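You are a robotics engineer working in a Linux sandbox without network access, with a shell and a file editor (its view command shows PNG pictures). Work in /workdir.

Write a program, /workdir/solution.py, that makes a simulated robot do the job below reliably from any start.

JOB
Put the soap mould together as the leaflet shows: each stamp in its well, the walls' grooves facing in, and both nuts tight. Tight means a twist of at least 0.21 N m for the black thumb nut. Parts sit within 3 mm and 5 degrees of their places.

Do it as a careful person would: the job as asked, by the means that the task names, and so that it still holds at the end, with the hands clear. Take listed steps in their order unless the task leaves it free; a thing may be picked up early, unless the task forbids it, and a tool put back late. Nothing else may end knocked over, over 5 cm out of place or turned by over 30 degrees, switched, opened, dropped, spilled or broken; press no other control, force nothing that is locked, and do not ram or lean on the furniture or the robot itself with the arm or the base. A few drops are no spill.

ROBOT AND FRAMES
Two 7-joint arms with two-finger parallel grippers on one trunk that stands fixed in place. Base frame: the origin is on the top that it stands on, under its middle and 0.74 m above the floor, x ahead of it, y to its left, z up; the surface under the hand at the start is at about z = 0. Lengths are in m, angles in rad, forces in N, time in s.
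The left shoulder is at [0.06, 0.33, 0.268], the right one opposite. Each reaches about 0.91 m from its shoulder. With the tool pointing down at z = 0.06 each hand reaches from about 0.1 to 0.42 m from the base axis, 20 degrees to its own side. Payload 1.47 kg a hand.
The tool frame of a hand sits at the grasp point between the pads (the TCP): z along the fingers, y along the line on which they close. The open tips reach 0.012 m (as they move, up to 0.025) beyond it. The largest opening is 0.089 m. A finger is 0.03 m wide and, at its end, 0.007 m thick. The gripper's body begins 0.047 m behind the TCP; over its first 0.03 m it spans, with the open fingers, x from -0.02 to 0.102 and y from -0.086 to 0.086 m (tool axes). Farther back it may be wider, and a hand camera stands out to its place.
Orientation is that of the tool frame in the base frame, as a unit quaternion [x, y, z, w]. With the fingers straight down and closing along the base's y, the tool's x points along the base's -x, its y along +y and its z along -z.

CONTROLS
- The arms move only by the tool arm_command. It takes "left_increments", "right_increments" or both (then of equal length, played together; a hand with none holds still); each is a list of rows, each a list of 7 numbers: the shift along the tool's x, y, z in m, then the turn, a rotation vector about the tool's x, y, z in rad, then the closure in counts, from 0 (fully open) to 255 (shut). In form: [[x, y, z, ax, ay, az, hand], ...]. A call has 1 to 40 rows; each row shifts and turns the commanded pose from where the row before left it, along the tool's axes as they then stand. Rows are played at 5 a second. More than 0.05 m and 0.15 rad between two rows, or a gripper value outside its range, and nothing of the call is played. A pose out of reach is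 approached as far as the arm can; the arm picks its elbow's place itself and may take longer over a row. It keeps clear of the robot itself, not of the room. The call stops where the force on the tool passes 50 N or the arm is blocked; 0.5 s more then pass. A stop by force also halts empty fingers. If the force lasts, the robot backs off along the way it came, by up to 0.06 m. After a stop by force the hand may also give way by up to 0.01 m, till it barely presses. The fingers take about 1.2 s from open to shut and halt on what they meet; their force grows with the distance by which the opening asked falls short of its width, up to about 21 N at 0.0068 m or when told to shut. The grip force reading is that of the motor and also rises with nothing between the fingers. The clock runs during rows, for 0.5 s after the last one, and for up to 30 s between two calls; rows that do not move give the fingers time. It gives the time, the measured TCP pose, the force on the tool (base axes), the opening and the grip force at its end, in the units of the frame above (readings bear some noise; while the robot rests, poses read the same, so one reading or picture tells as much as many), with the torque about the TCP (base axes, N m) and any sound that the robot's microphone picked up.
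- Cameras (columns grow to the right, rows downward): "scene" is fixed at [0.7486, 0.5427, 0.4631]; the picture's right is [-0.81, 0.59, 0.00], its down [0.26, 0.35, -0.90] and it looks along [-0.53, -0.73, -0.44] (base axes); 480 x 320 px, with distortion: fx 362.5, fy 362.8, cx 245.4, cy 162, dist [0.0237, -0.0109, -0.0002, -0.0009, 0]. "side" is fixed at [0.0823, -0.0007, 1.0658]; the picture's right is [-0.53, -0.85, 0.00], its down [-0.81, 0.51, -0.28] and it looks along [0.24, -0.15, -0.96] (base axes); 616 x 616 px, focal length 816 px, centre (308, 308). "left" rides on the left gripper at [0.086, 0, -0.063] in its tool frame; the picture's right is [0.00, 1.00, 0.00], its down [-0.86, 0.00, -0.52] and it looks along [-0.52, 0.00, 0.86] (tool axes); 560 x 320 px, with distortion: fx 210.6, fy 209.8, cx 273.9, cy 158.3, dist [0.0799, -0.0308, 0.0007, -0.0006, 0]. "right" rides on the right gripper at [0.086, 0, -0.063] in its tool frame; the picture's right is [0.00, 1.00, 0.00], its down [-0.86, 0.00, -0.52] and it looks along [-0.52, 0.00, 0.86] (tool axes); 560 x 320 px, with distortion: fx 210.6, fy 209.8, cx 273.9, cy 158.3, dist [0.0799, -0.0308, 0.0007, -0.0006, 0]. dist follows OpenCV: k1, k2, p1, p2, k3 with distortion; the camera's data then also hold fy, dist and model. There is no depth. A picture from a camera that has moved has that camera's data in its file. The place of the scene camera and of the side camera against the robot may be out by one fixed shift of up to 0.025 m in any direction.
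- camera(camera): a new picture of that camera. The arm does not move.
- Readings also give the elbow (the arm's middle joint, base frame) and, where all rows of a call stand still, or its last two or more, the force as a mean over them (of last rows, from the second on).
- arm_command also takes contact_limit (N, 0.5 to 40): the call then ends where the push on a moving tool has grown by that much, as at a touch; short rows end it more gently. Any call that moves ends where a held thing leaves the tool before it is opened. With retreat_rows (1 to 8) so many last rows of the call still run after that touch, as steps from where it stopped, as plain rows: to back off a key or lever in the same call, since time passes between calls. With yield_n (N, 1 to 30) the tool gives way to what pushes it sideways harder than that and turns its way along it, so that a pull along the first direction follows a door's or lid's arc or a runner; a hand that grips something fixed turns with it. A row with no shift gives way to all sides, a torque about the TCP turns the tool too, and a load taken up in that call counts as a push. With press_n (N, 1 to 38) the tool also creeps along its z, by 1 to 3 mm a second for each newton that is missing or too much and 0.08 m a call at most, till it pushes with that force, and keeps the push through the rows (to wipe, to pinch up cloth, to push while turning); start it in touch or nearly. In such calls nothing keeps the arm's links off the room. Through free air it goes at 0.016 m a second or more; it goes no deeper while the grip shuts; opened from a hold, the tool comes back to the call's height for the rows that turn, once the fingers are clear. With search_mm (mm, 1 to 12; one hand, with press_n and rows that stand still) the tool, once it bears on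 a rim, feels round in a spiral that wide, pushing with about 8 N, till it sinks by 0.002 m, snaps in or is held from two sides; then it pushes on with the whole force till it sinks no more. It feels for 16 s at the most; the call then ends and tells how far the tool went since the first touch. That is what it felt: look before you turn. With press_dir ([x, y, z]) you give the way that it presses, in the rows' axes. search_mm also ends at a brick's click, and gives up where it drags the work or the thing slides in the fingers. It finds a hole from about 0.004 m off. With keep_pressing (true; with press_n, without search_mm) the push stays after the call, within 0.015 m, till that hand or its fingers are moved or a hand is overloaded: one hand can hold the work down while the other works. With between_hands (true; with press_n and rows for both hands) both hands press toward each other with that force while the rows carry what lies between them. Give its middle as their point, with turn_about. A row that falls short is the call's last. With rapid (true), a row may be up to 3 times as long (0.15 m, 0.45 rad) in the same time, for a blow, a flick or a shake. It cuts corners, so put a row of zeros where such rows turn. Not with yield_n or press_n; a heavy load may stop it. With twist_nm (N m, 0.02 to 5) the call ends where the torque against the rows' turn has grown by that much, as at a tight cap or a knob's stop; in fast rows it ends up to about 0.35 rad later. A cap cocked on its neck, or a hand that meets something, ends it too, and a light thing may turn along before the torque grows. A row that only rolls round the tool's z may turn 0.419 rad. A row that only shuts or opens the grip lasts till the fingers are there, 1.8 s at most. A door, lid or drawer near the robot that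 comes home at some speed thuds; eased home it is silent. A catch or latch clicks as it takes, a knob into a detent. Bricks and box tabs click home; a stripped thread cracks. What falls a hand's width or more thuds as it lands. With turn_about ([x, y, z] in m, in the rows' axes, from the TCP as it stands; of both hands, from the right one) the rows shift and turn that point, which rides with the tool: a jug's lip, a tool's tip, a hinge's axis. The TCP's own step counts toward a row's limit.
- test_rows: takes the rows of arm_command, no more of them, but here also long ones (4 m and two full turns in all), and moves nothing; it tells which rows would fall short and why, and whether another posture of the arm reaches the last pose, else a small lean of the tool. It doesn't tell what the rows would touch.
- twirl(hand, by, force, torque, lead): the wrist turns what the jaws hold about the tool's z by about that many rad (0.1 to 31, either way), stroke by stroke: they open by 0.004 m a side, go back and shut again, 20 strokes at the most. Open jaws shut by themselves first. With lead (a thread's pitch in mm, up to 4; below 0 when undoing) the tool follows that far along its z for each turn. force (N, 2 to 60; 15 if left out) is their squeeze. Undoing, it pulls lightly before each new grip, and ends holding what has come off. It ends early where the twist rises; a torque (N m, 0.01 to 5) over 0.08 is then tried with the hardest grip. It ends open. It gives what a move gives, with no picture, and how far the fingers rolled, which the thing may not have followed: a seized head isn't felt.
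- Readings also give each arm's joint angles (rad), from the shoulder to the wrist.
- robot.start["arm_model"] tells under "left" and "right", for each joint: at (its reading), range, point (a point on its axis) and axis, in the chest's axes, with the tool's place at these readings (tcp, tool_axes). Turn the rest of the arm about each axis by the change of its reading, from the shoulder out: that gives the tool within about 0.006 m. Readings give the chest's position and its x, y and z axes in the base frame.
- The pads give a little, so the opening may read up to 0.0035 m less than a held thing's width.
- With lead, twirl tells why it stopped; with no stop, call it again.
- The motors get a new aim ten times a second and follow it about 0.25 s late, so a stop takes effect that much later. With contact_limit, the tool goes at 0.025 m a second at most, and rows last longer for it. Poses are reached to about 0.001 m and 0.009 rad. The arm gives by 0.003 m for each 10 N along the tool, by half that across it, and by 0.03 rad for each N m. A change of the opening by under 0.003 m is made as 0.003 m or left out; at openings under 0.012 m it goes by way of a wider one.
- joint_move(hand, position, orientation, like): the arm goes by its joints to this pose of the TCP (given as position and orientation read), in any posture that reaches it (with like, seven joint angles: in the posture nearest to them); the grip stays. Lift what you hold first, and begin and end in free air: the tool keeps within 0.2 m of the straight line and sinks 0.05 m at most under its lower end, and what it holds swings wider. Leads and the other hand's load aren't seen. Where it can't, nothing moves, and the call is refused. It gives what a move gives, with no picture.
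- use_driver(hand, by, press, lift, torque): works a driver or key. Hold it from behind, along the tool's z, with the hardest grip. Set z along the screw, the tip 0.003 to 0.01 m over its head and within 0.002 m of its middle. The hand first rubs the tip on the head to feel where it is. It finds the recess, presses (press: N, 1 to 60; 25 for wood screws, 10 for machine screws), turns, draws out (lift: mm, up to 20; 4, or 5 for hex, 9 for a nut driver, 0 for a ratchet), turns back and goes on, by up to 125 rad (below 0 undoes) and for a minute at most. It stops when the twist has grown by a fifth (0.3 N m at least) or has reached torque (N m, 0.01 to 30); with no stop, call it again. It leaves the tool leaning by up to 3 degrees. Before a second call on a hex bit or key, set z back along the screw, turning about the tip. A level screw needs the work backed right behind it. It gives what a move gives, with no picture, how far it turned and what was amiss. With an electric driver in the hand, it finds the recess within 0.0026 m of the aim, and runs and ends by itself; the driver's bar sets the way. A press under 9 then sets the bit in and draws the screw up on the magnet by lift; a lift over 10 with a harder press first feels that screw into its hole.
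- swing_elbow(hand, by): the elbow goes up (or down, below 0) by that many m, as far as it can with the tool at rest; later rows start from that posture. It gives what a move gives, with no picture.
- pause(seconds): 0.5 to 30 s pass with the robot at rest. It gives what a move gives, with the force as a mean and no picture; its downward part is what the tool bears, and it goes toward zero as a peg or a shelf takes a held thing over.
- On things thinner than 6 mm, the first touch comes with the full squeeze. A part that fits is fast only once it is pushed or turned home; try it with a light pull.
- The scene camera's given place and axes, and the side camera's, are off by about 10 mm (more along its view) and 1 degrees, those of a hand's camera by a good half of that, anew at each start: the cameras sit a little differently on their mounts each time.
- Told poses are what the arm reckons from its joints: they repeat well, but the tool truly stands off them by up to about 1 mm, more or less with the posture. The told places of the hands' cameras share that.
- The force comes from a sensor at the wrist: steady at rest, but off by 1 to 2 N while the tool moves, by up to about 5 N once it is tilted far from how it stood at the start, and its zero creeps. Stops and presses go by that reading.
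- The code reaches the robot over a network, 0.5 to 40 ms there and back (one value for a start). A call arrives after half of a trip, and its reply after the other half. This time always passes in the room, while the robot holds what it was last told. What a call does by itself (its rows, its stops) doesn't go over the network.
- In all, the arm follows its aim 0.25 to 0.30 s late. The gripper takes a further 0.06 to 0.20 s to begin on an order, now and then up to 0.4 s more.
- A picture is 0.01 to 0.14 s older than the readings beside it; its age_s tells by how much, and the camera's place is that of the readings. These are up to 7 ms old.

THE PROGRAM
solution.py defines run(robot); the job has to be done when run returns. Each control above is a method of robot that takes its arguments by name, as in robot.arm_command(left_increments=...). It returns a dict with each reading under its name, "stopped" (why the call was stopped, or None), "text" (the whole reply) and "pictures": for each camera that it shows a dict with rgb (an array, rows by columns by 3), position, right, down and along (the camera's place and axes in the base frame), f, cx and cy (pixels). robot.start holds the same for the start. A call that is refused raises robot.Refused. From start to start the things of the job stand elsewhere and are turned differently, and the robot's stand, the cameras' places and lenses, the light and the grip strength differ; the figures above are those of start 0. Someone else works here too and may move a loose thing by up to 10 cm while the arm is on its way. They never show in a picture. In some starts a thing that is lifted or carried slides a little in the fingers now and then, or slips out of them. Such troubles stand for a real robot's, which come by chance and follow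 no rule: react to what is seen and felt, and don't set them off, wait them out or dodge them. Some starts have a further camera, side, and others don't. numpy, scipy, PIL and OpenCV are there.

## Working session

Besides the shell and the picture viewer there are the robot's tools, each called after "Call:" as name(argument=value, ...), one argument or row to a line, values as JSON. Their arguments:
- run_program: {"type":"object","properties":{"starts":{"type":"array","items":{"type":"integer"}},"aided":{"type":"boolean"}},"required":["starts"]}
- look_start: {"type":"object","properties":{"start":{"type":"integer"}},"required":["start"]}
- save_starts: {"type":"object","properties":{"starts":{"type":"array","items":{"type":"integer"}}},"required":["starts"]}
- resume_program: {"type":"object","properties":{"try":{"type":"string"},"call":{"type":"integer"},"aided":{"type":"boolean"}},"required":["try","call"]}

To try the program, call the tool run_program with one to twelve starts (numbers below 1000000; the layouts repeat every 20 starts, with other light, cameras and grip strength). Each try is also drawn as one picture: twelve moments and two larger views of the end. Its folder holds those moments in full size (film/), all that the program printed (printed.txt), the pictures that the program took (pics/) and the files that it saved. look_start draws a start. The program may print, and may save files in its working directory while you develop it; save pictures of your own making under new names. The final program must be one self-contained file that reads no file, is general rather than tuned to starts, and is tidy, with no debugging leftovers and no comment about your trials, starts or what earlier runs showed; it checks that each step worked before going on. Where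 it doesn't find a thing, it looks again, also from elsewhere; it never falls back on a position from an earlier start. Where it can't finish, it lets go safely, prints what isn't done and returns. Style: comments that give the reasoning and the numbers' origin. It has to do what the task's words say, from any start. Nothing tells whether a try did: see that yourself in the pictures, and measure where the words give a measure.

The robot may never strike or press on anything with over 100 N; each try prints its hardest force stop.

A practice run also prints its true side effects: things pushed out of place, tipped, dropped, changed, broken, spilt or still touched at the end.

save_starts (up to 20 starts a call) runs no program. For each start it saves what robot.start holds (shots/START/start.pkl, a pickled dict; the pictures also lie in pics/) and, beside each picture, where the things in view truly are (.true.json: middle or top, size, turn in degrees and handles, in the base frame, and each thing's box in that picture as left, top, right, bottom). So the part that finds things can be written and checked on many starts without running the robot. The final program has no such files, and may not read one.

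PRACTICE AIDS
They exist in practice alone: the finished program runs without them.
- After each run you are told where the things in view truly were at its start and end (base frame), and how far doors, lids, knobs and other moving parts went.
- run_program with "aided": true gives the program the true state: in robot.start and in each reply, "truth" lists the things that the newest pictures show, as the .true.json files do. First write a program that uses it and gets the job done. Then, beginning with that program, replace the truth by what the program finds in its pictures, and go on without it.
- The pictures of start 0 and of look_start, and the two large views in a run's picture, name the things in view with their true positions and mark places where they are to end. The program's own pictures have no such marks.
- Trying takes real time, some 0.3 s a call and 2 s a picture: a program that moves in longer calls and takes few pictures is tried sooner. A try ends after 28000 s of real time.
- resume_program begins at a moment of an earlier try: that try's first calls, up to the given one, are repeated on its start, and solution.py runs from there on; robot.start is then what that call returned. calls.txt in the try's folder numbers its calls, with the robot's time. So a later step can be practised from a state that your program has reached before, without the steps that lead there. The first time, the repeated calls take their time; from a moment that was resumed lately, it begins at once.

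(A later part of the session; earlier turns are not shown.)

View /workdir/v/a.png

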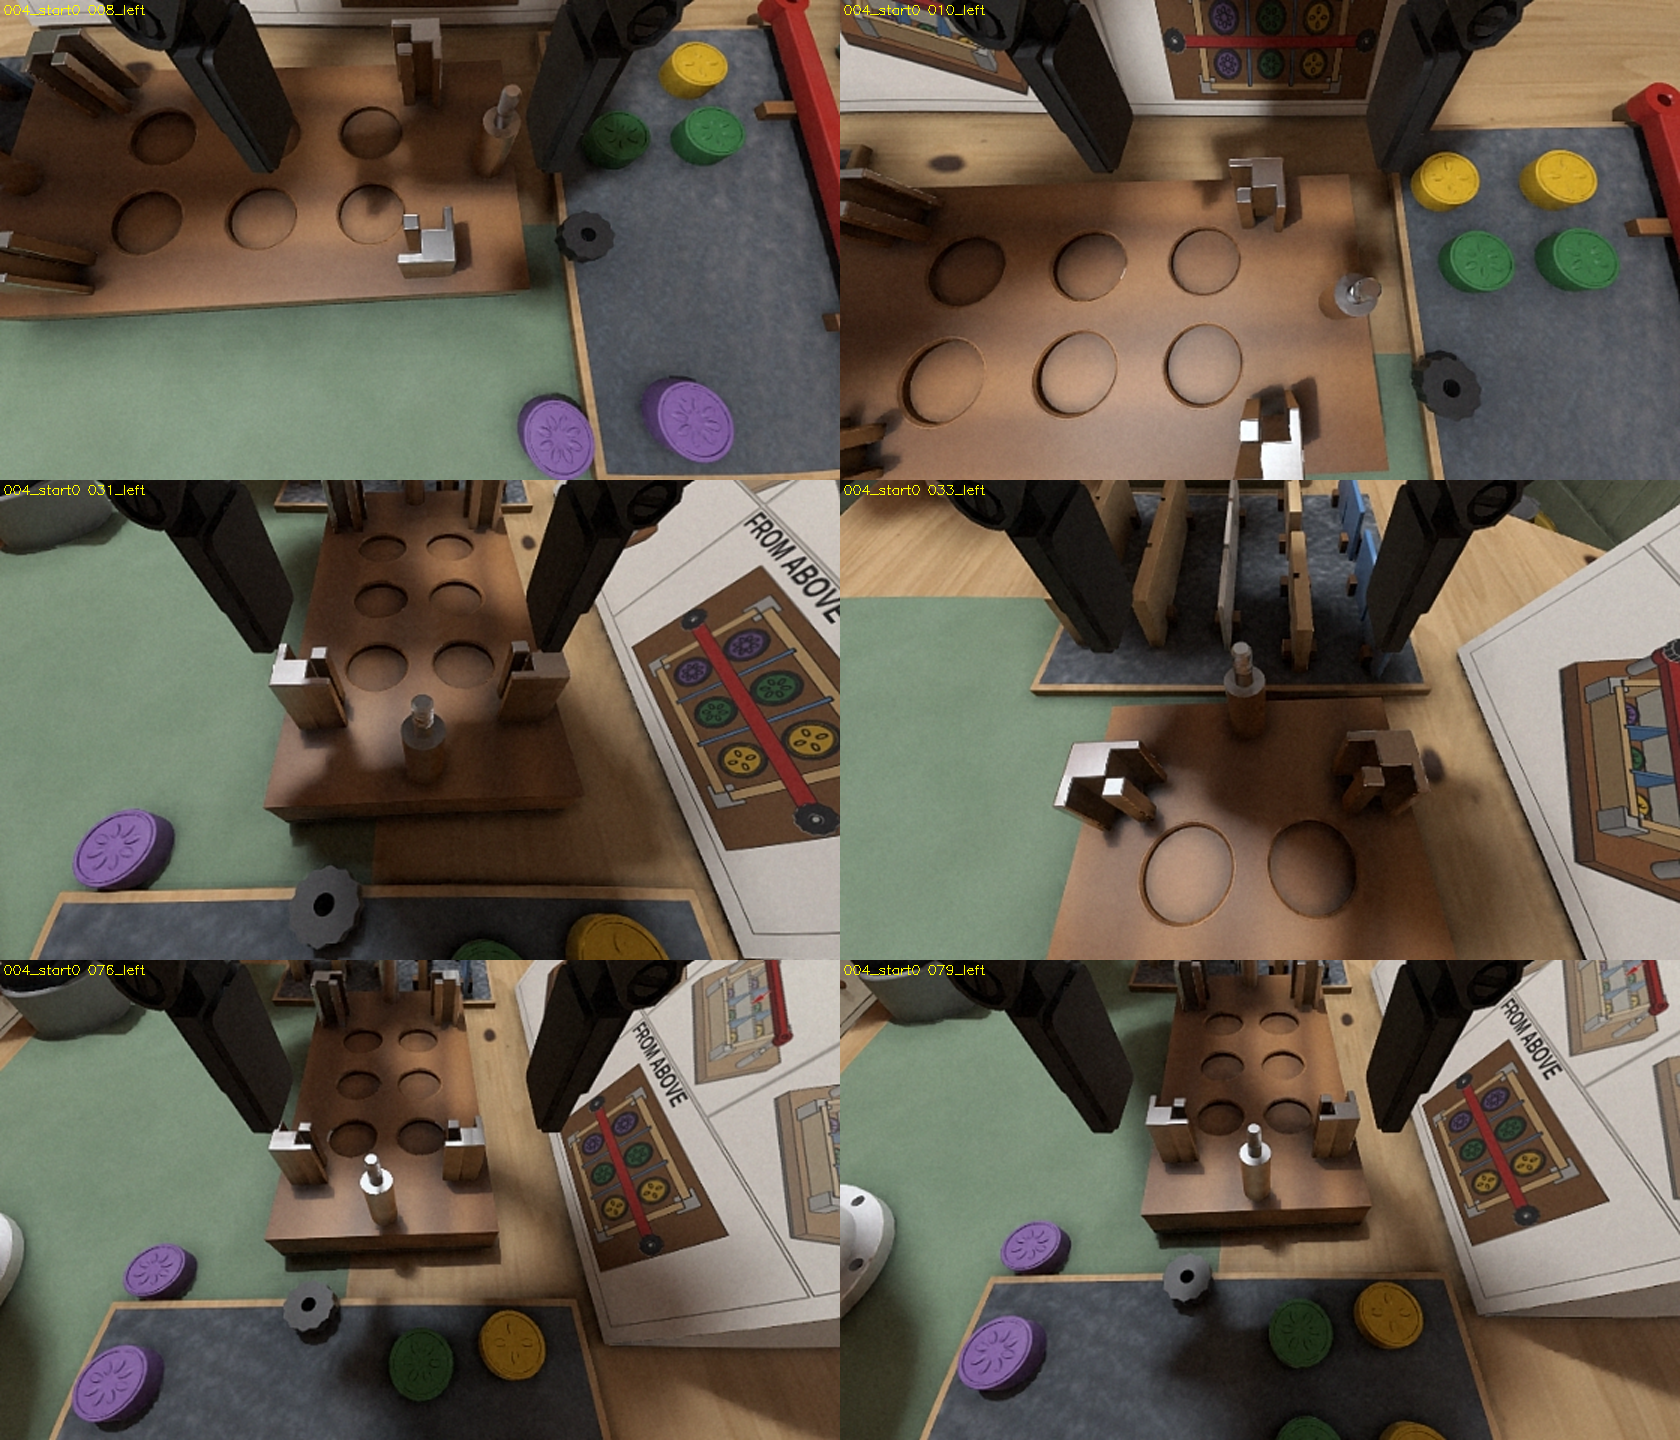

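View /workdir/v/b.png

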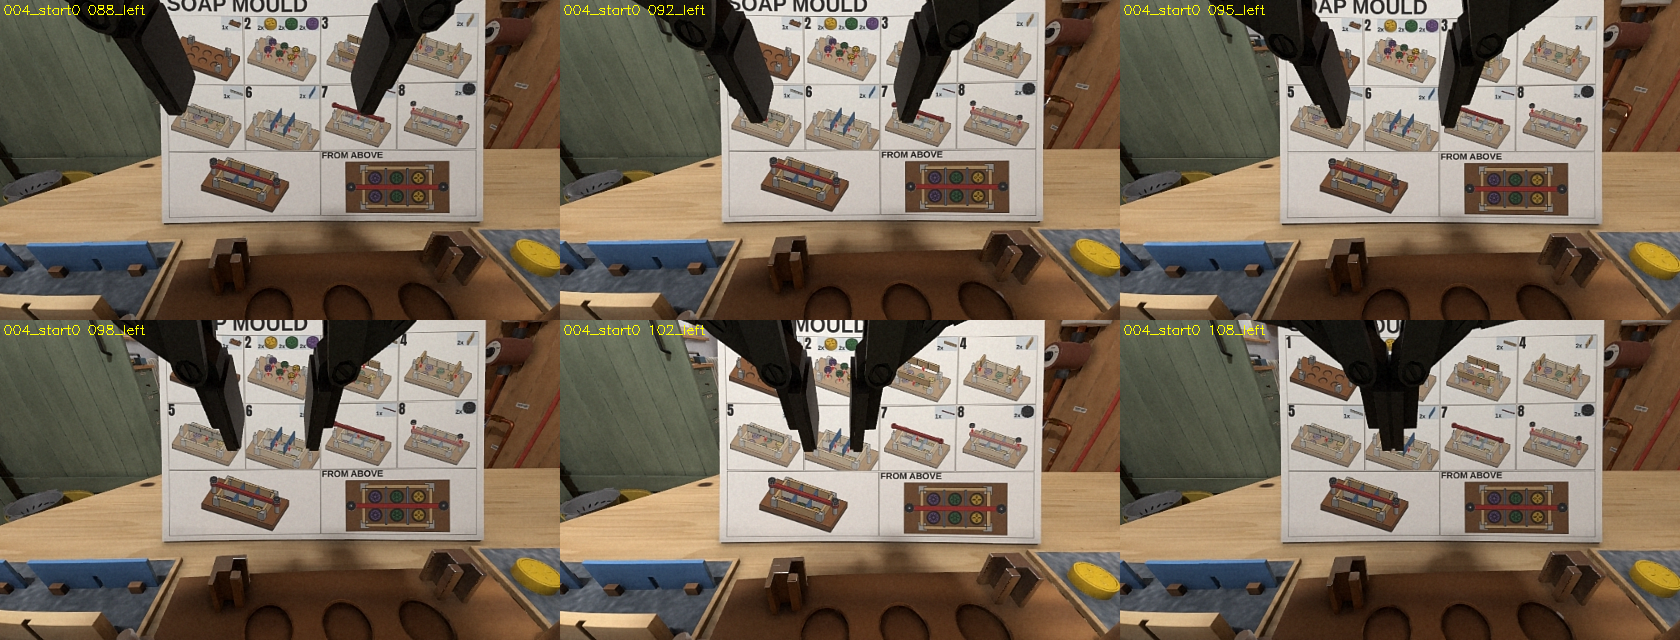

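```bash
cd /workdir; cat > vlib.py <<'E'
import numpy as np, cv2, json, glob
from scipy.spatial.transform import Rotation as Rot
from scipy.optimize import least_squares
def load(f):
    d=json.load(open(f[:-4]+'.json')); d['rgb']=cv2.imread(f)[:,:,::-1].copy(); d['file']=f; return d
class V:
    def __init__(s,d,cal=np.zeros(6)):
        s.d=d; s.rgb=d['rgb']
        R=np.array([d['right'],d['down'],d['along']],float).T
        u,_,vt=np.linalg.svd(R); s.R0=u@vt; s.p0=np.array(d['position'],float)
        s.K=np.array([[d['f'],0,d['cx']],[0,d.get('fy',d['f']),d['cy']],[0,0,1.]]); s.dist=np.array(d.get('dist',np.zeros(5)),float)
        s.set(cal)
    def set(s,cal):
        s.p=s.p0+s.R0@cal[:3]; s.R=s.R0@Rot.from_rotvec(cal[3:6]).as_matrix()
    def proj(s,P):
        Q=(np.asarray(P)-s.p)@s.R; x=Q[...,0]/Q[...,2]; y=Q[...,1]/Q[...,2]
        k1,k2,p1,p2,k3=s.dist; r2=np.minimum(x*x+y*y,3.0); g=1+r2*(k1+r2*(k2+r2*k3))
        xd=x*g+2*p1*x*y+p2*(r2+2*x*x); yd=y*g+p1*(r2+2*y*y)+2*p2*x*y
        return np.stack([s.K[0,0]*xd+s.K[0,2],s.K[1,1]*yd+s.K[1,2]],-1)
    def norm(s,uv):
        n=cv2.undistortPointsIter(np.asarray(uv,float).reshape(-1,1,2),s.K,s.dist,None,None,(3,50,1e-9)).reshape(-1,2)
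        return np.c_[n,np.ones(len(n))]
    def ray(s,uv):
        r=s.norm(uv)@s.R.T; return r/np.linalg.norm(r,axis=1)[:,None]
    def onz(s,uv,z):
        r=s.ray(uv); return s.p+r*((z-s.p[2])/r[:,2])[:,None]
    def warp(s,O,ex,ey,nx,ny):
        P=np.array(O)+np.arange(nx)[None,:,None]*np.array(ex)+np.arange(ny)[:,None,None]*np.array(ey)
        uv=s.proj(P).astype(np.float32); uv[((P-s.p)@s.R[:,2])<0.01]=-10
        return cv2.remap(s.rgb,uv[...,0],uv[...,1],cv2.INTER_CUBIC)
E
cat > ba0.py <<'E'
from vlib import *
import sys,pickle
fs=[f for f in sorted(glob.glob('runs/004_start0/pics/*left.png'))][1:37]
vs=[V(load(f)) for f in fs]
sift=cv2.SIFT_create(contrastThreshold=0.015)
for v in vs:
    g=cv2.cvtColor(v.rgb,cv2.COLOR_RGB2GRAY)
    m=np.full(g.shape,255,np.uint8); m[195:,90:215]=0; m[195:,355:490]=0
    k,d=sift.detectAndCompute(g,m); v.uv=np.array([p.pt for p in k])-0.25; v.des=d; v.n=v.norm(v.uv)
M=[]
bf=cv2.BFMatcher()
def epi(a,b,na,nb):
    ra=na@a.R.T; rb=nb@b.R.T; t=b.p-a.p
    l1=np.cross(t,ra); l2=np.cross(t,rb)
    e=(l1*rb).sum(1)
    return 210*e/np.sqrt(((l1@b.R)[:,:2]**2).sum(1)+((l2@a.R)[:,:2]**2).sum(1))
for i in range(len(vs)):
    for j in range(i):
        a,b=vs[i],vs[j]
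        mm=[m for m,n in bf.knnMatch(a.des,b.des,2) if m.distance<0.7*n.distance]
        if len(mm)<8: continue
        ia=np.array([m.queryIdx for m in mm]); ib=np.array([m.trainIdx for m in mm])
        e=epi(a,b,a.n[ia],b.n[ib]); ok=abs(e)<15
        if ok.sum()>=6: M.append((i,j,ia[ok],ib[ok]))
print(len(M),sum(len(m[2]) for m in M))
def res(c):
    for v in vs: v.set(c)
    return np.concatenate([epi(vs[i],vs[j],vs[i].n[ia],vs[j].n[ib]) for i,j,ia,ib in M])
c=np.zeros(6)
for sc in (4,1.5,0.5):
    r=least_squares(res,c,loss='cauchy',f_scale=sc,x_scale=0.001); c=r.x
    e=res(c); print(np.round(c[:3]*1000,2),np.round(np.degrees(c[3:]),3),np.median(abs(e)),(abs(e)<1).mean())
np.save('cal0_left.npy',c)
E
python3 ba0.py
```

```text
264 4397
[-3.9  -1.15 -6.63] [ 0.293 -0.5    0.287] 0.9992989376463741 0.5005685694791904
[-5.96 -1.04 -8.9 ] [ 0.202 -0.213  0.229] 0.8199745536195561 0.55424152831476
[-6.13 -0.74 -9.5 ] [ 0.219 -0.214  0.238] 0.7855036528842171 0.561974073231749
```

```bash
cd /workdir; cat > orth0.py <<'E'
from vlib import *
import sys
c=np.load('cal0_left.npy')
fs=[f for f in sorted(glob.glob('runs/004_start0/pics/*left.png'))][1:37]
vs=[V(load(f),c) for f in fs]
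a=np.radians(-88); ex=np.array([np.cos(a),np.sin(a),0]); ey=np.array([-np.sin(a),np.cos(a),0])
C=np.array([0.367,-0.155,0])
# sharpness of the median over height for the wells
for z in np.arange(0.016,0.036,0.001):
    O=C-0.09*ex+0.05*ey+[0,0,z]
    S=np.array([v.warp(O,ex*0.0005,-ey*0.0005,360,200) for v in vs]).astype(np.float32).mean(3)
    G=np.array([np.hypot(cv2.Sobel(np.log(s+5),-1,1,0),cv2.Sobel(np.log(s+5),-1,0,1)) for s in S])
    print(round(z,3),round(float((np.median(G,0)**2).mean())*1e3,2),end='; ')
out=[]
for z in (float(sys.argv[1]),float(sys.argv[2])):
    O=C-0.16*ex+0.085*ey+[0,0,z]
    S=np.array([v.warp(O,ex*0.0002,-ey*0.0002,1600,850) for v in vs]).astype(np.float32)
    S[S.sum(3)==0]=np.nan
    m=np.nan_to_num(np.nanmedian(S,0)); out.append(m)
cv2.imwrite('v/a.png',np.clip(np.vstack(out)[:,:,::-1]*1.5,0,255))
E
python3 orth0.py 0.026 0.062 2>/dev/null
```

```text
0.016 28.93; 0.017 30.12; 0.018 31.57; 0.019 33.32; 0.02 35.73; 0.021 39.17; 0.022 44.4; 0.023 53.17; 0.024 67.48; 0.025 88.76; 0.026 113.88; 0.027 136.61; 0.028 149.86; 0.029 158.92; 0.03 165.29; 0.031 148.66; 0.032 122.43; 0.033 98.64; 0.034 79.64; 0.035 66.3; 
```

View /workdir/v/a.png

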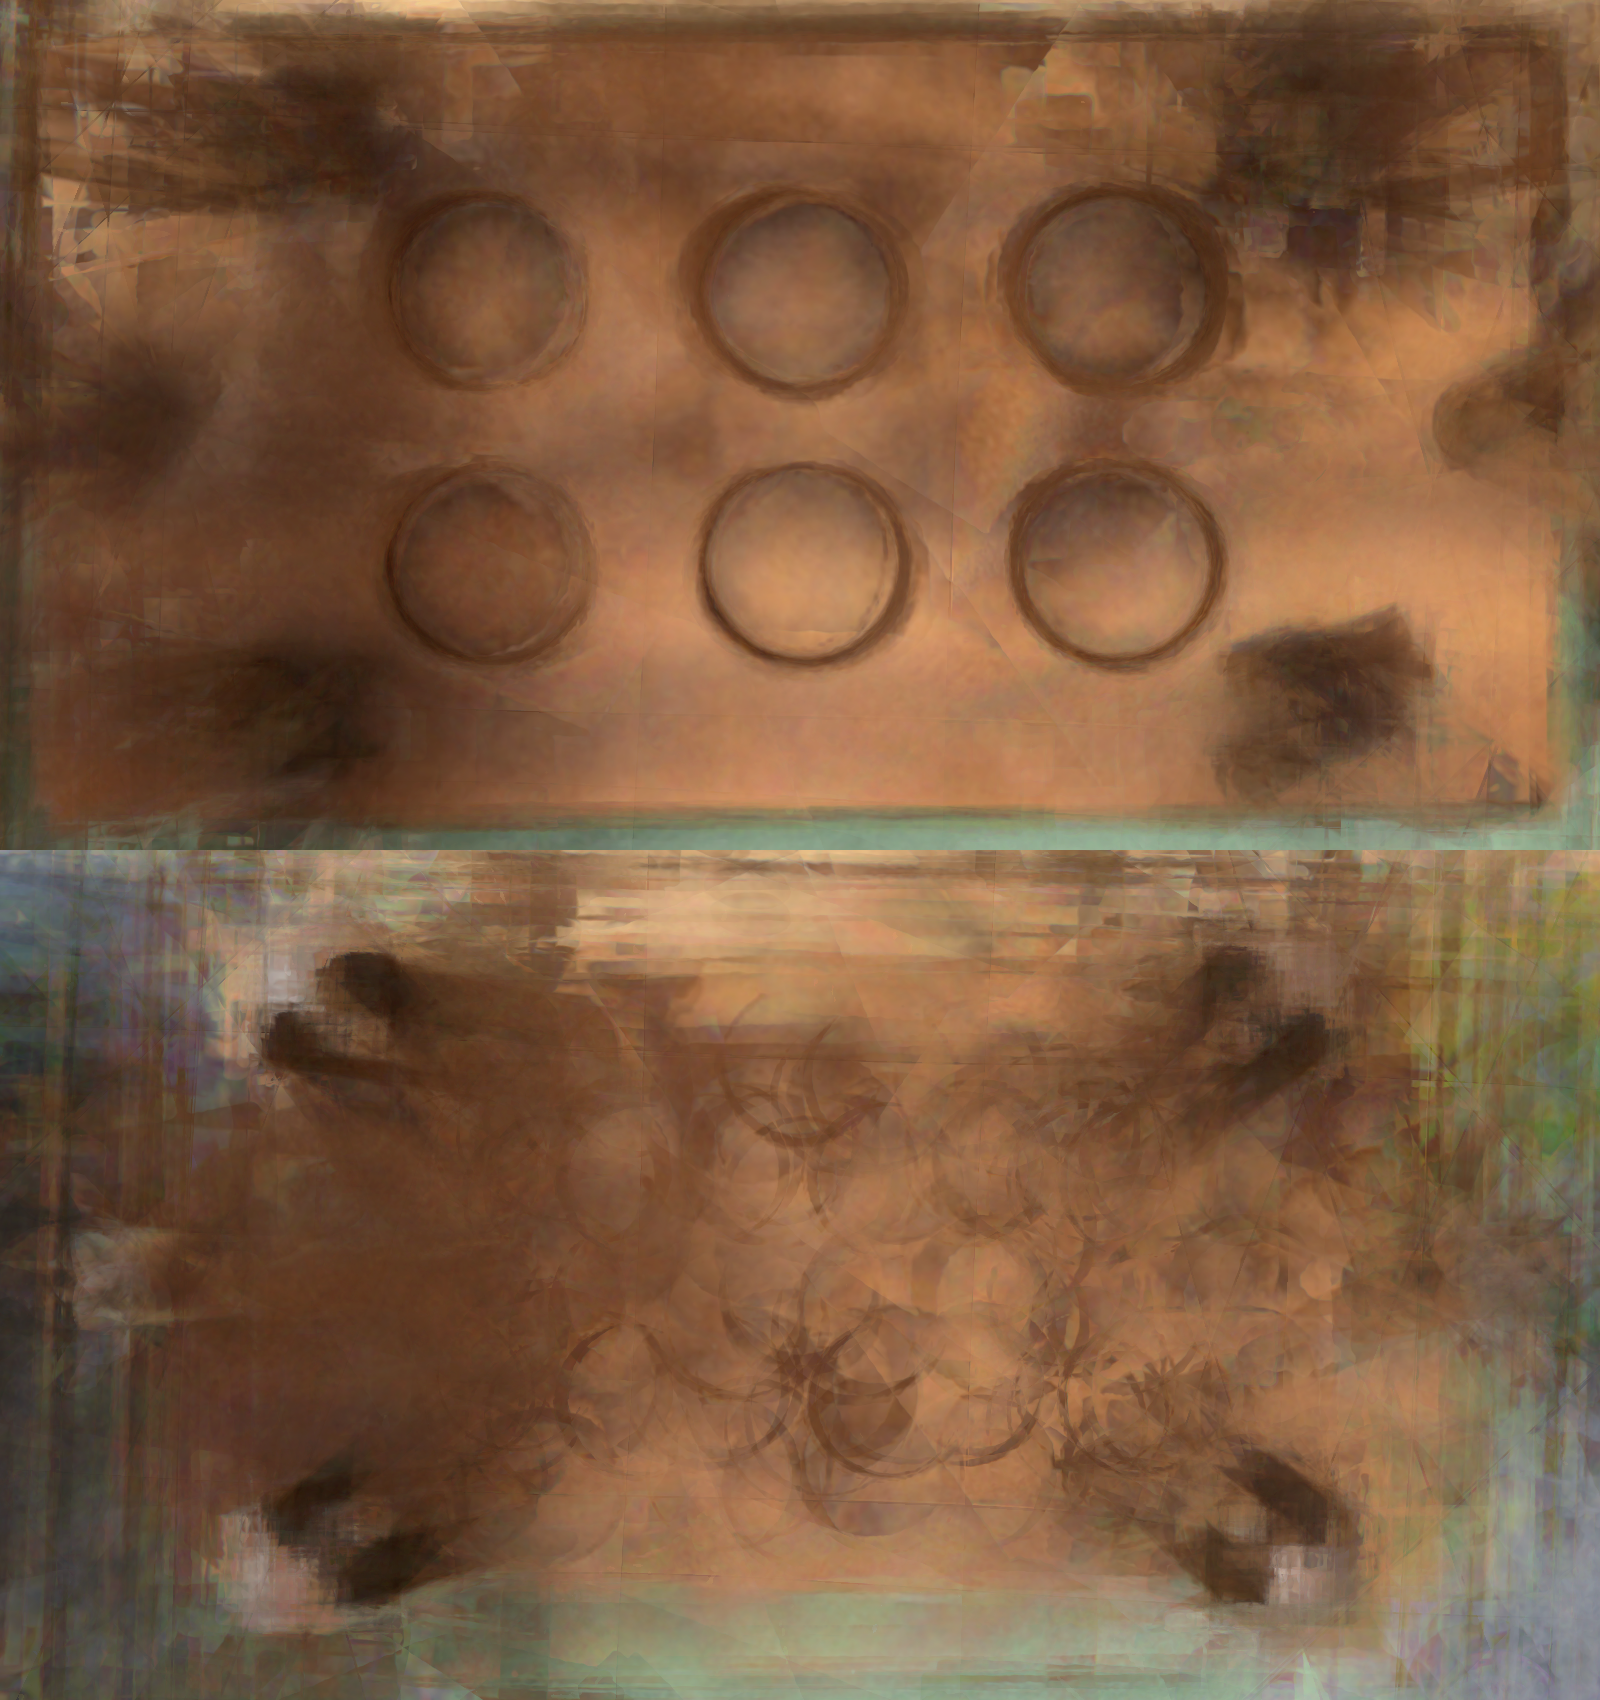

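```bash
cd /workdir; cat > orth1.py <<'E'
from vlib import *
import sys
c=np.load('cal0_left.npy')
a=np.radians(-88); ex=np.array([np.cos(a),np.sin(a),0]); ey=np.array([-np.sin(a),np.cos(a),0])
C=np.array([0.367,-0.155,0])
out=[]
for n,sx,sy in (('008',1,-1),('010',1,-1),('010',1,1),('033',-1,-1),('033',-1,1),('012',-1,-1),('015',-1,-1),('042',1,1)):
    v=V(load(f'runs/004_start0/pics/{n}_left.png'),c)
    O=C+sx*0.075*ex+sy*0.035*ey+[0,0,0.068]
    im=v.warp(O,sx*ex*0.0001,sy*ey*0.0001,420,420).copy()
    im=(255*(im/255)**0.7).astype(np.uint8)
    for k in range(0,420,50):
        cv2.line(im,(k,0),(k,8),(0,255,0)); cv2.putText(im,str(75+k//10),(k,22),0,0.4,(0,255,0))
        cv2.line(im,(0,k),(8,k),(0,255,0)); cv2.putText(im,str(35+k//10),(8,k+4),0,0.4,(0,255,0))
    out.append(im)
cv2.imwrite('v/a.png',np.vstack([np.hstack(out[:4]),np.hstack(out[4:])])[:,:,::-1])
im=cv2.imread('runs/003_start0/pics/031_left.png')[::-1,::-1][:200,380:]
im2=cv2.imread('runs/004_start0/pics/031_left.png')[::-1,::-1][90:290,170:400]
cv2.imwrite('v/b.png',(255*(cv2.resize(np.hstack([im,im2]),None,fx=4,fy=4,interpolation=cv2.INTER_CUBIC)/255)**0.6))
E
python3 orth1.py 2>/dev/null
```

```text
(no output)
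```

View /workdir/v/a.png

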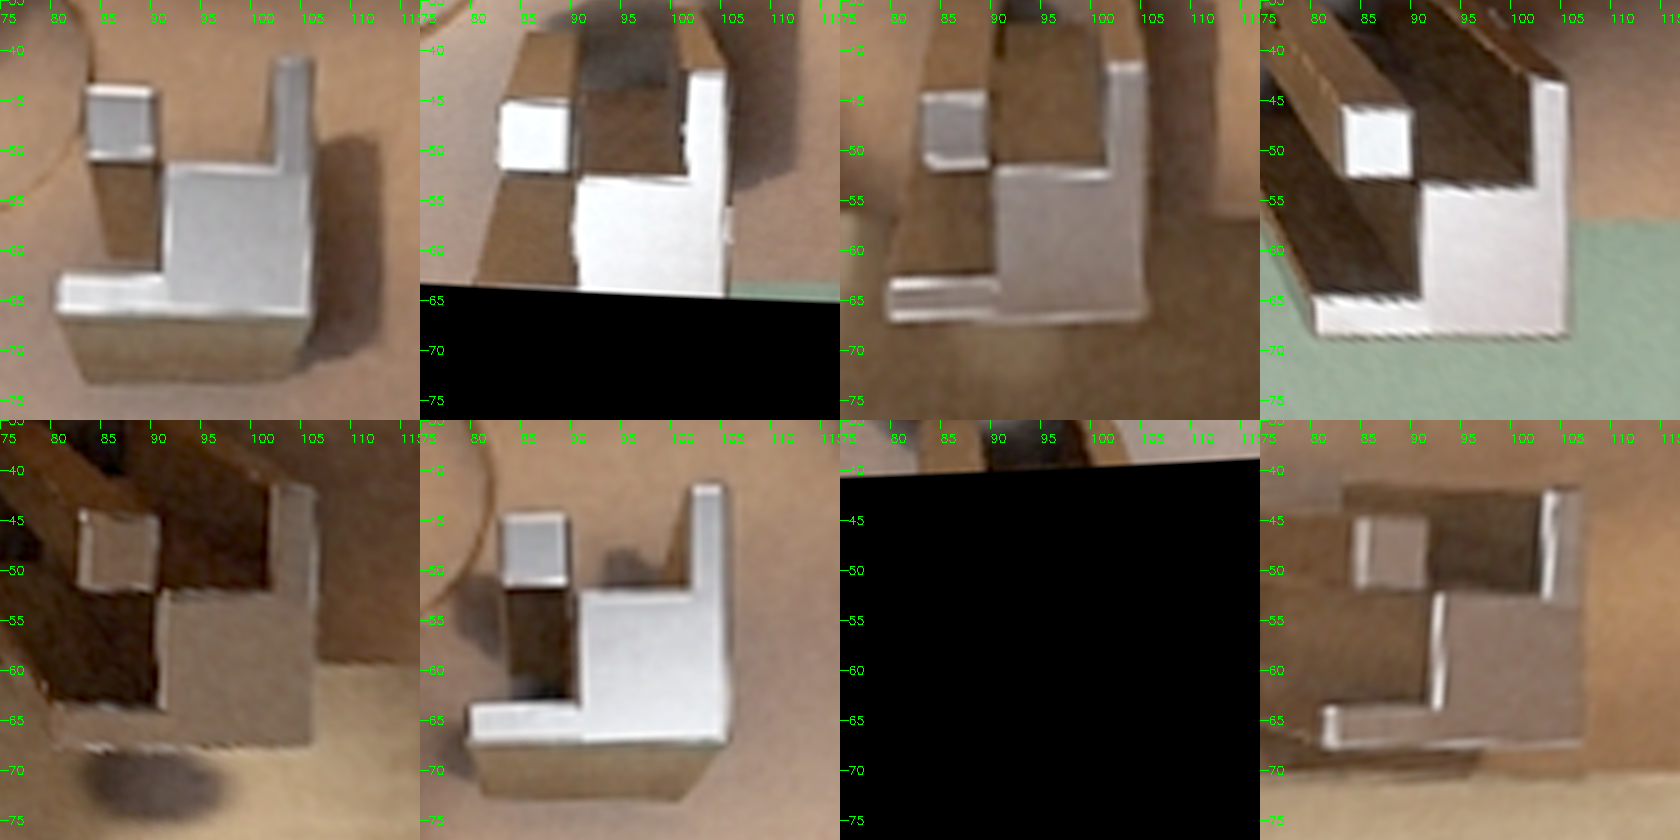

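View /workdir/v/b.png

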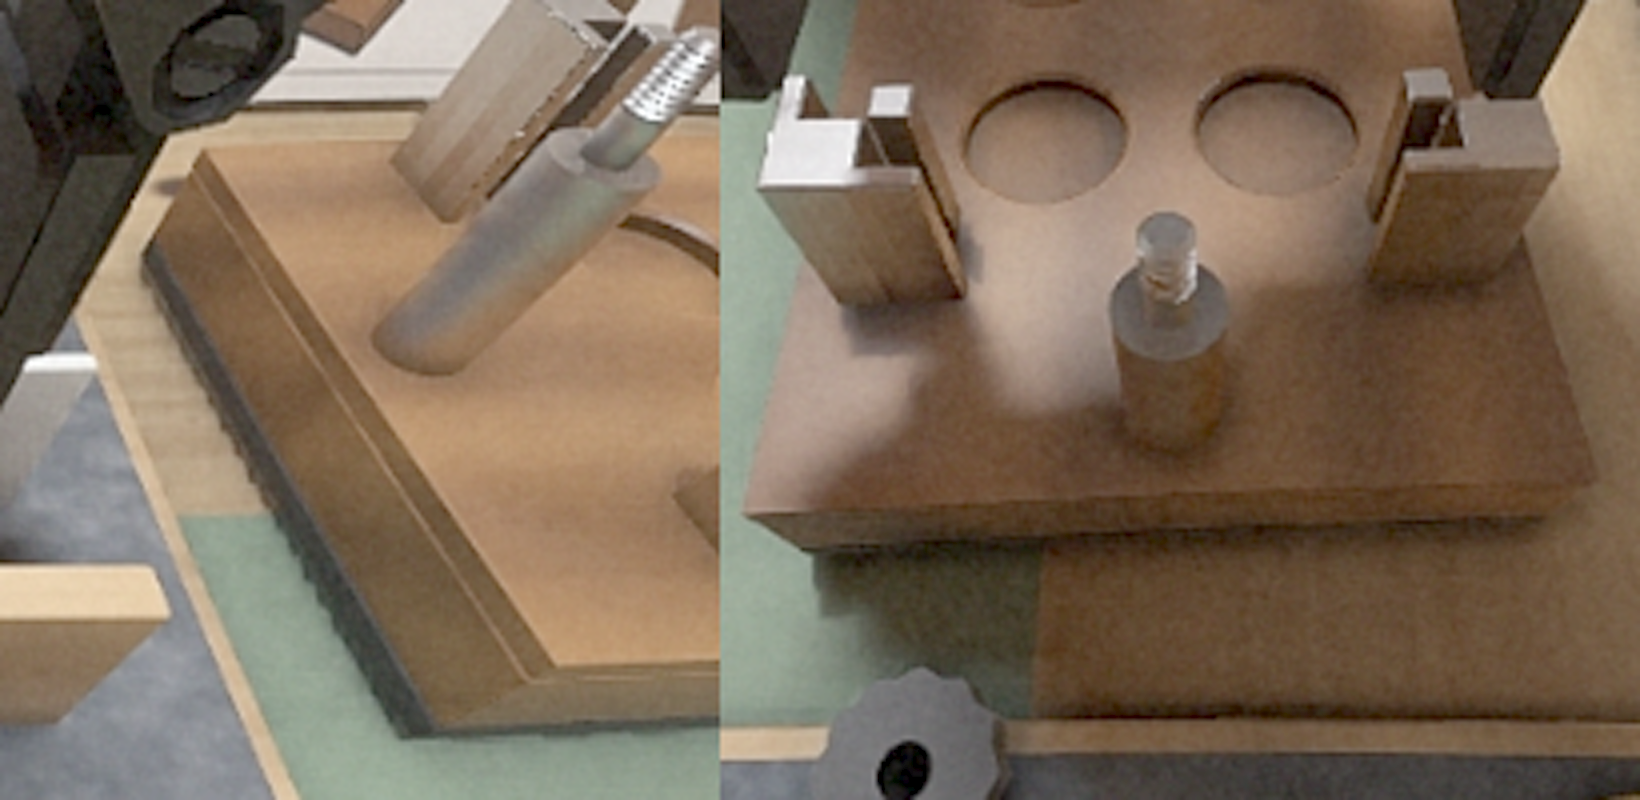

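```bash
cd /workdir; cat >> vlib.py <<'E'

def seg(a,b,n,trim=0.0):
    a=np.array(a,float); b=np.array(b,float); L=np.linalg.norm(b-a)
    t=(np.arange(n)+0.5)/n; t=trim/L+t*(1-2*trim/L)
    return a+t[:,None]*(b-a), np.tile((b-a)/L,(n,1))
def circ(c,r,n):
    t=(np.arange(n)+0.5)*2*np.pi/n
    return np.array(c,float)+r*np.c_[np.cos(t),np.sin(t),0*t], np.c_[-np.sin(t),np.cos(t),0*t]
def cat(l): return np.vstack([p for p,t in l]),np.vstack([t for p,t in l])
def hidden(P,eye,boxes,grow=0.0,skip=0.0015):
    d=eye-P; L=np.linalg.norm(d,axis=1); d=d/L[:,None]; d[abs(d)<1e-9]=1e-9
    h=np.zeros(len(P),bool)
    for lo,hi in boxes:
        t0=(np.array(lo)-grow-P)/d; t1=(np.array(hi)+grow-P)/d
        a=np.minimum(t0,t1).max(1); b=np.maximum(t0,t1).min(1)
        h|=(b>np.maximum(a,skip))&(a<L)
    return h
def measure(v,uv,n,rng,minmag=3):
    if not hasattr(v,'f'): v.f=cv2.GaussianBlur(v.rgb.astype(np.float32),(0,0),0.6)
    s=np.arange(-rng-1,rng+1.01,0.5); t=np.stack([-n[:,1],n[:,0]],1)
    pr=0
    for k in (-1,0,1):
        q=(uv[:,None]+s[None,:,None]*n[:,None]+k*t[:,None]).astype(np.float32)
        pr=pr+cv2.remap(v.f,q[...,0],q[...,1],cv2.INTER_CUBIC,borderMode=cv2.BORDER_REPLICATE)/3
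    g=np.linalg.norm(pr[:,2:]-pr[:,:-2],axis=2); s=s[1:-1]
    pk=(g[:,1:-1]>=g[:,:-2])&(g[:,1:-1]>g[:,2:])
    sc=np.where(pk,np.sqrt(g[:,1:-1])*np.exp(-0.5*(s[1:-1]/(0.7*rng))**2),0)
    i=sc.argmax(1)+1; r=np.arange(len(uv))
    a,b,c=g[r,i-1],g[r,i],g[r,i+1]
    off=s[i]+0.5*0.5*(a-c)/np.minimum(a-2*b+c,-1e-6)
    ok=(sc.max(1)>0)&(b>minmag)
    return np.where(ok,off,0),ok,b
E
cat > geo.py <<'E'
from vlib import *
import pickle,sys
from scipy.sparse import lil_matrix
G0=dict(wx=62.5,wy=27.3,wr=19,pz=38,bx0=83,bx1=90,by0=44.5,by1=51.5,sx=90.7,sy=52,ox0=101.5,ox1=105,oy0=63,oy1=67,ex=80,ey=41.5,tx=130,cr=8,cz=40,tr=4,tz=63,W=76)
keys=list(G0)
def model(g):
    g={k:x/1000 for k,x in zip(keys,g)}; l=[]; tag=[]
    def add(name,pt): l.append(pt); tag.extend([name]*len(pt[0]))
    X,Y=0.148,g['W']
    for s in (-1,1):
        add('long',seg([-X,s*Y,0],[X,s*Y,0],50,0.003)); add('short',seg([s*X,-Y,0],[s*X,Y,0],30,0.003))
        for i in (-1,0,1): add('well',circ([i*g['wx'],s*g['wy'],0],g['wr'],32))
        add('collar',circ([s*g['tx'],0,g['cz']],g['cr'],20)); add('tip',circ([s*g['tx'],0,g['tz']],g['tr'],12))
        for t in (-1,1):
            for poly in ([(g['bx0'],g['by0']),(g['bx1'],g['by0']),(g['bx1'],g['by1']),(g['bx0'],g['by1'])],
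                [(g['sx'],g['sy']),(g['ox0'],g['sy']),(g['ox0'],g['ey']),(g['ox1'],g['ey']),(g['ox1'],g['oy1']),(g['ex'],g['oy1']),(g['ex'],g['oy0']),(g['sx'],g['oy0'])]):
                for k,(a,b) in enumerate(zip(poly,poly[1:]+poly[:1])):
                    n={4:[3]*4,8:[4,4,1,9,9,1,4,4]}[len(poly)][k]
                    add('post',seg([s*a[0],t*a[1],g['pz']],[s*b[0],t*b[1],g['pz']],n,0.0008))
    return *cat(l),np.array(tag)
def boxes(g):
    g={k:x/1000 for k,x in zip(keys,g)}; B=[]
    for s in (-1,1):
        B.append(([s*g['tx']-.009,-.009,0],[s*g['tx']+.009,.009,g['cz']-.001]))
        B.append(([s*g['tx']-.004,-.004,0],[s*g['tx']+.004,.004,g['tz']-.001]))
        for t in (-1,1):
            a=np.array([s*0.079,t*0.040,0]); b=np.array([s*0.106,t*0.068,g['pz']-0.0005]); B.append((np.minimum(a,b),np.maximum(a,b)))
    return B
if __name__=='__main__':
    c=np.load('cal0_left.npy')
    fs=[f for f in sorted(glob.glob('runs/004_start0/pics/*left.png'))][1:37]
    vs=[V(load(f),c) for f in fs]
    Rb=Rot.from_rotvec([0,0,np.radians(-88)]).as_matrix(); pb=np.array([0.367,-0.155,0.030])
    g=np.array([G0[k] for k in keys],float); cals=np.tile(c,(len(vs),1))
    fm=np.zeros((320,560),bool); fm[195:,85:215]=1; fm[195:,355:500]=1; fm[260:,40:215]=1
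    for it,rng in enumerate((6,4,3,2,2,1.5,1.5,1.5)):
        P,T,tag=model(g); obs=[]
        for v,cl in zip(vs,cals):
            v.set(cl); Pw=P@Rb.T+pb; uv=v.proj(Pw); t=v.proj(Pw+1e-4*T@Rb.T)-uv; t/=np.linalg.norm(t,axis=1)[:,None]; n=np.c_[t[:,1],-t[:,0]]
            ok=(uv>4).all(1)&(uv<[555,315]).all(1)&((Pw-v.p)@v.R[:,2]>0.02)&~hidden(P,(v.p-pb)@Rb,boxes(g))
            ok[ok]&=~fm[uv[ok,1].astype(int),uv[ok,0].astype(int)]
            i=np.where(ok)[0]; off,ok,mag=measure(v,uv[i],n[i],rng)
            obs.append((i[ok],(uv[i]+off[:,None]*n[i])[ok],n[i][ok]))
        def res(x,prior=True):
            Pw=model(x[:len(g)])[0]@Rb.T+pb; out=[]
            for k,(v,(i,m,n)) in enumerate(zip(vs,obs)):
                cl=x[len(g)+6*k:len(g)+6*k+6]/1000; v.set(cl)
                out.append(((v.proj(Pw[i])-m)*n).sum(1))
                if prior: out.append((cl-c)/np.array([.01]*3+[.03]*3))
            return np.concatenate(out)
        x=np.r_[g,cals.ravel()*1000]; N=len(res(x)); S=lil_matrix((N,len(x)),dtype=int); S[:,:len(g)]=1; o=0
        for k,(i,m,n) in enumerate(obs): S[o:o+len(i)+6,len(g)+6*k:len(g)+6*k+6]=1; o+=len(i)+6
        r=least_squares(res,x,loss='cauchy',f_scale=rng/4,jac_sparsity=S,max_nfev=12,x_scale='jac'); x=r.x
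        g=x[:len(g)]; cals=x[len(g):].reshape(-1,6)/1000
        e=res(x,False); print(it,len(e),np.median(abs(e)).round(3),' '.join(f'{k}={a:.2f}' for k,a in zip(keys,g)))
    tg=np.concatenate([tag[i] for i,m,n in obs])
    for t in set(tg): print(t,(tg==t).sum(),np.median(abs(e[tg==t])).round(3))
    for v,cl in zip(vs,cals): v.set(cl)
    pickle.dump((g,[(v.p0,v.R0,(v.p-pb)@Rb,Rb.T@v.R) for v in vs],cals),open('geo0.pkl','wb'))
    out=[]
    for k in (2,3,12,13):
        v=vs[k]; im=cv2.resize(v.rgb,None,fx=3,fy=3,interpolation=cv2.INTER_CUBIC)
        for u in v.proj(model(g)[0][obs[k][0]]@Rb.T+pb): cv2.circle(im,tuple(((u+0.5)*3-0.5).round().astype(int)),1,(0,255,0),-1)
        out.append(im[::-1,::-1])
    cv2.imwrite('v/a.png',np.vstack([np.hstack([out[1][200:,800:],out[2][100:860,450:1250]])])[:,:,::-1])
E
time python3 geo.py
```

```text
0 14882 0.409 wx=61.80 wy=26.89 wr=19.02 pz=38.56 bx0=83.30 bx1=90.14 by0=44.29 by1=51.29 sx=90.82 sy=51.78 ox0=101.78 ox1=105.48 oy0=62.79 oy1=66.69 ex=80.25 ey=41.45 tx=131.14 cr=8.37 cz=41.37 tr=3.53 tz=61.13 W=76.41
1 14832 0.346 wx=61.62 wy=26.81 wr=19.03 pz=38.54 bx0=83.17 bx1=90.06 by0=44.17 by1=51.18 sx=90.67 sy=51.68 ox0=101.61 ox1=105.50 oy0=62.67 oy1=66.63 ex=80.22 ey=41.26 tx=131.75 cr=8.95 cz=41.01 tr=3.18 tz=60.81 W=76.29
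2 14812 0.328 wx=61.52 wy=26.80 wr=19.01 pz=38.47 bx0=83.10 bx1=90.02 by0=44.11 by1=51.14 sx=90.61 sy=51.65 ox0=101.54 ox1=105.49 oy0=62.62 oy1=66.60 ex=80.15 ey=41.23 tx=131.78 cr=8.96 cz=40.84 tr=3.00 tz=60.88 W=76.20
3 14786 0.309 wx=61.45 wy=26.77 wr=18.98 pz=38.43 bx0=83.07 bx1=90.00 by0=44.08 by1=51.14 sx=90.59 sy=51.64 ox0=101.51 ox1=105.54 oy0=62.62 oy1=66.59 ex=80.17 ey=41.21 tx=131.77 cr=8.96 cz=40.78 tr=2.95 tz=60.83 W=76.17
4 14784 0.306 wx=61.40 wy=26.76 wr=18.96 pz=38.38 bx0=83.06 bx1=90.01 by0=44.07 by1=51.13 sx=90.58 sy=51.63 ox0=101.50 ox1=105.53 oy0=62.61 oy1=66.58 ex=80.18 ey=41.21 tx=131.76 cr=8.95 cz=40.74 tr=2.94 tz=60.79 W=76.14
5 14757 0.296 wx=61.36 wy=26.74 wr=18.94 pz=38.34 bx0=83.05 bx1=90.01 by0=44.06 by1=51.13 sx=90.58 sy=51.64 ox0=101.49 ox1=105.59 oy0=62.62 oy1=66.59 ex=80.18 ey=41.20 tx=131.76 cr=8.95 cz=40.70 tr=2.93 tz=60.75 W=76.13
6 14747 0.292 wx=61.33 wy=26.73 wr=18.93 pz=38.30 bx0=83.06 bx1=90.02 by0=44.06 by1=51.13 sx=90.58 sy=51.64 ox0=101.50 ox1=105.60 oy0=62.62 oy1=66.59 ex=80.18 ey=41.21 tx=131.76 cr=8.95 cz=40.67 tr=2.93 tz=60.73 W=76.11
7 14748 0.289 wx=61.31 wy=26.73 wr=18.91 pz=38.28 bx0=83.06 bx1=90.02 by0=44.06 by1=51.13 sx=90.58 sy=51.64 ox0=101.50 ox1=105.60 oy0=62.62 oy1=66.59 ex=80.18 ey=41.19 tx=131.76 cr=8.95 cz=40.66 tr=2.93 tz=60.72 W=76.10
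short 1085 0.224
tip 398 0.181
long 2193 0.165
well 6100 0.391
post 4321 0.284
collar 651 0.126
real	0m10.379s
user	0m18.648s
sys	0m0.256s
```

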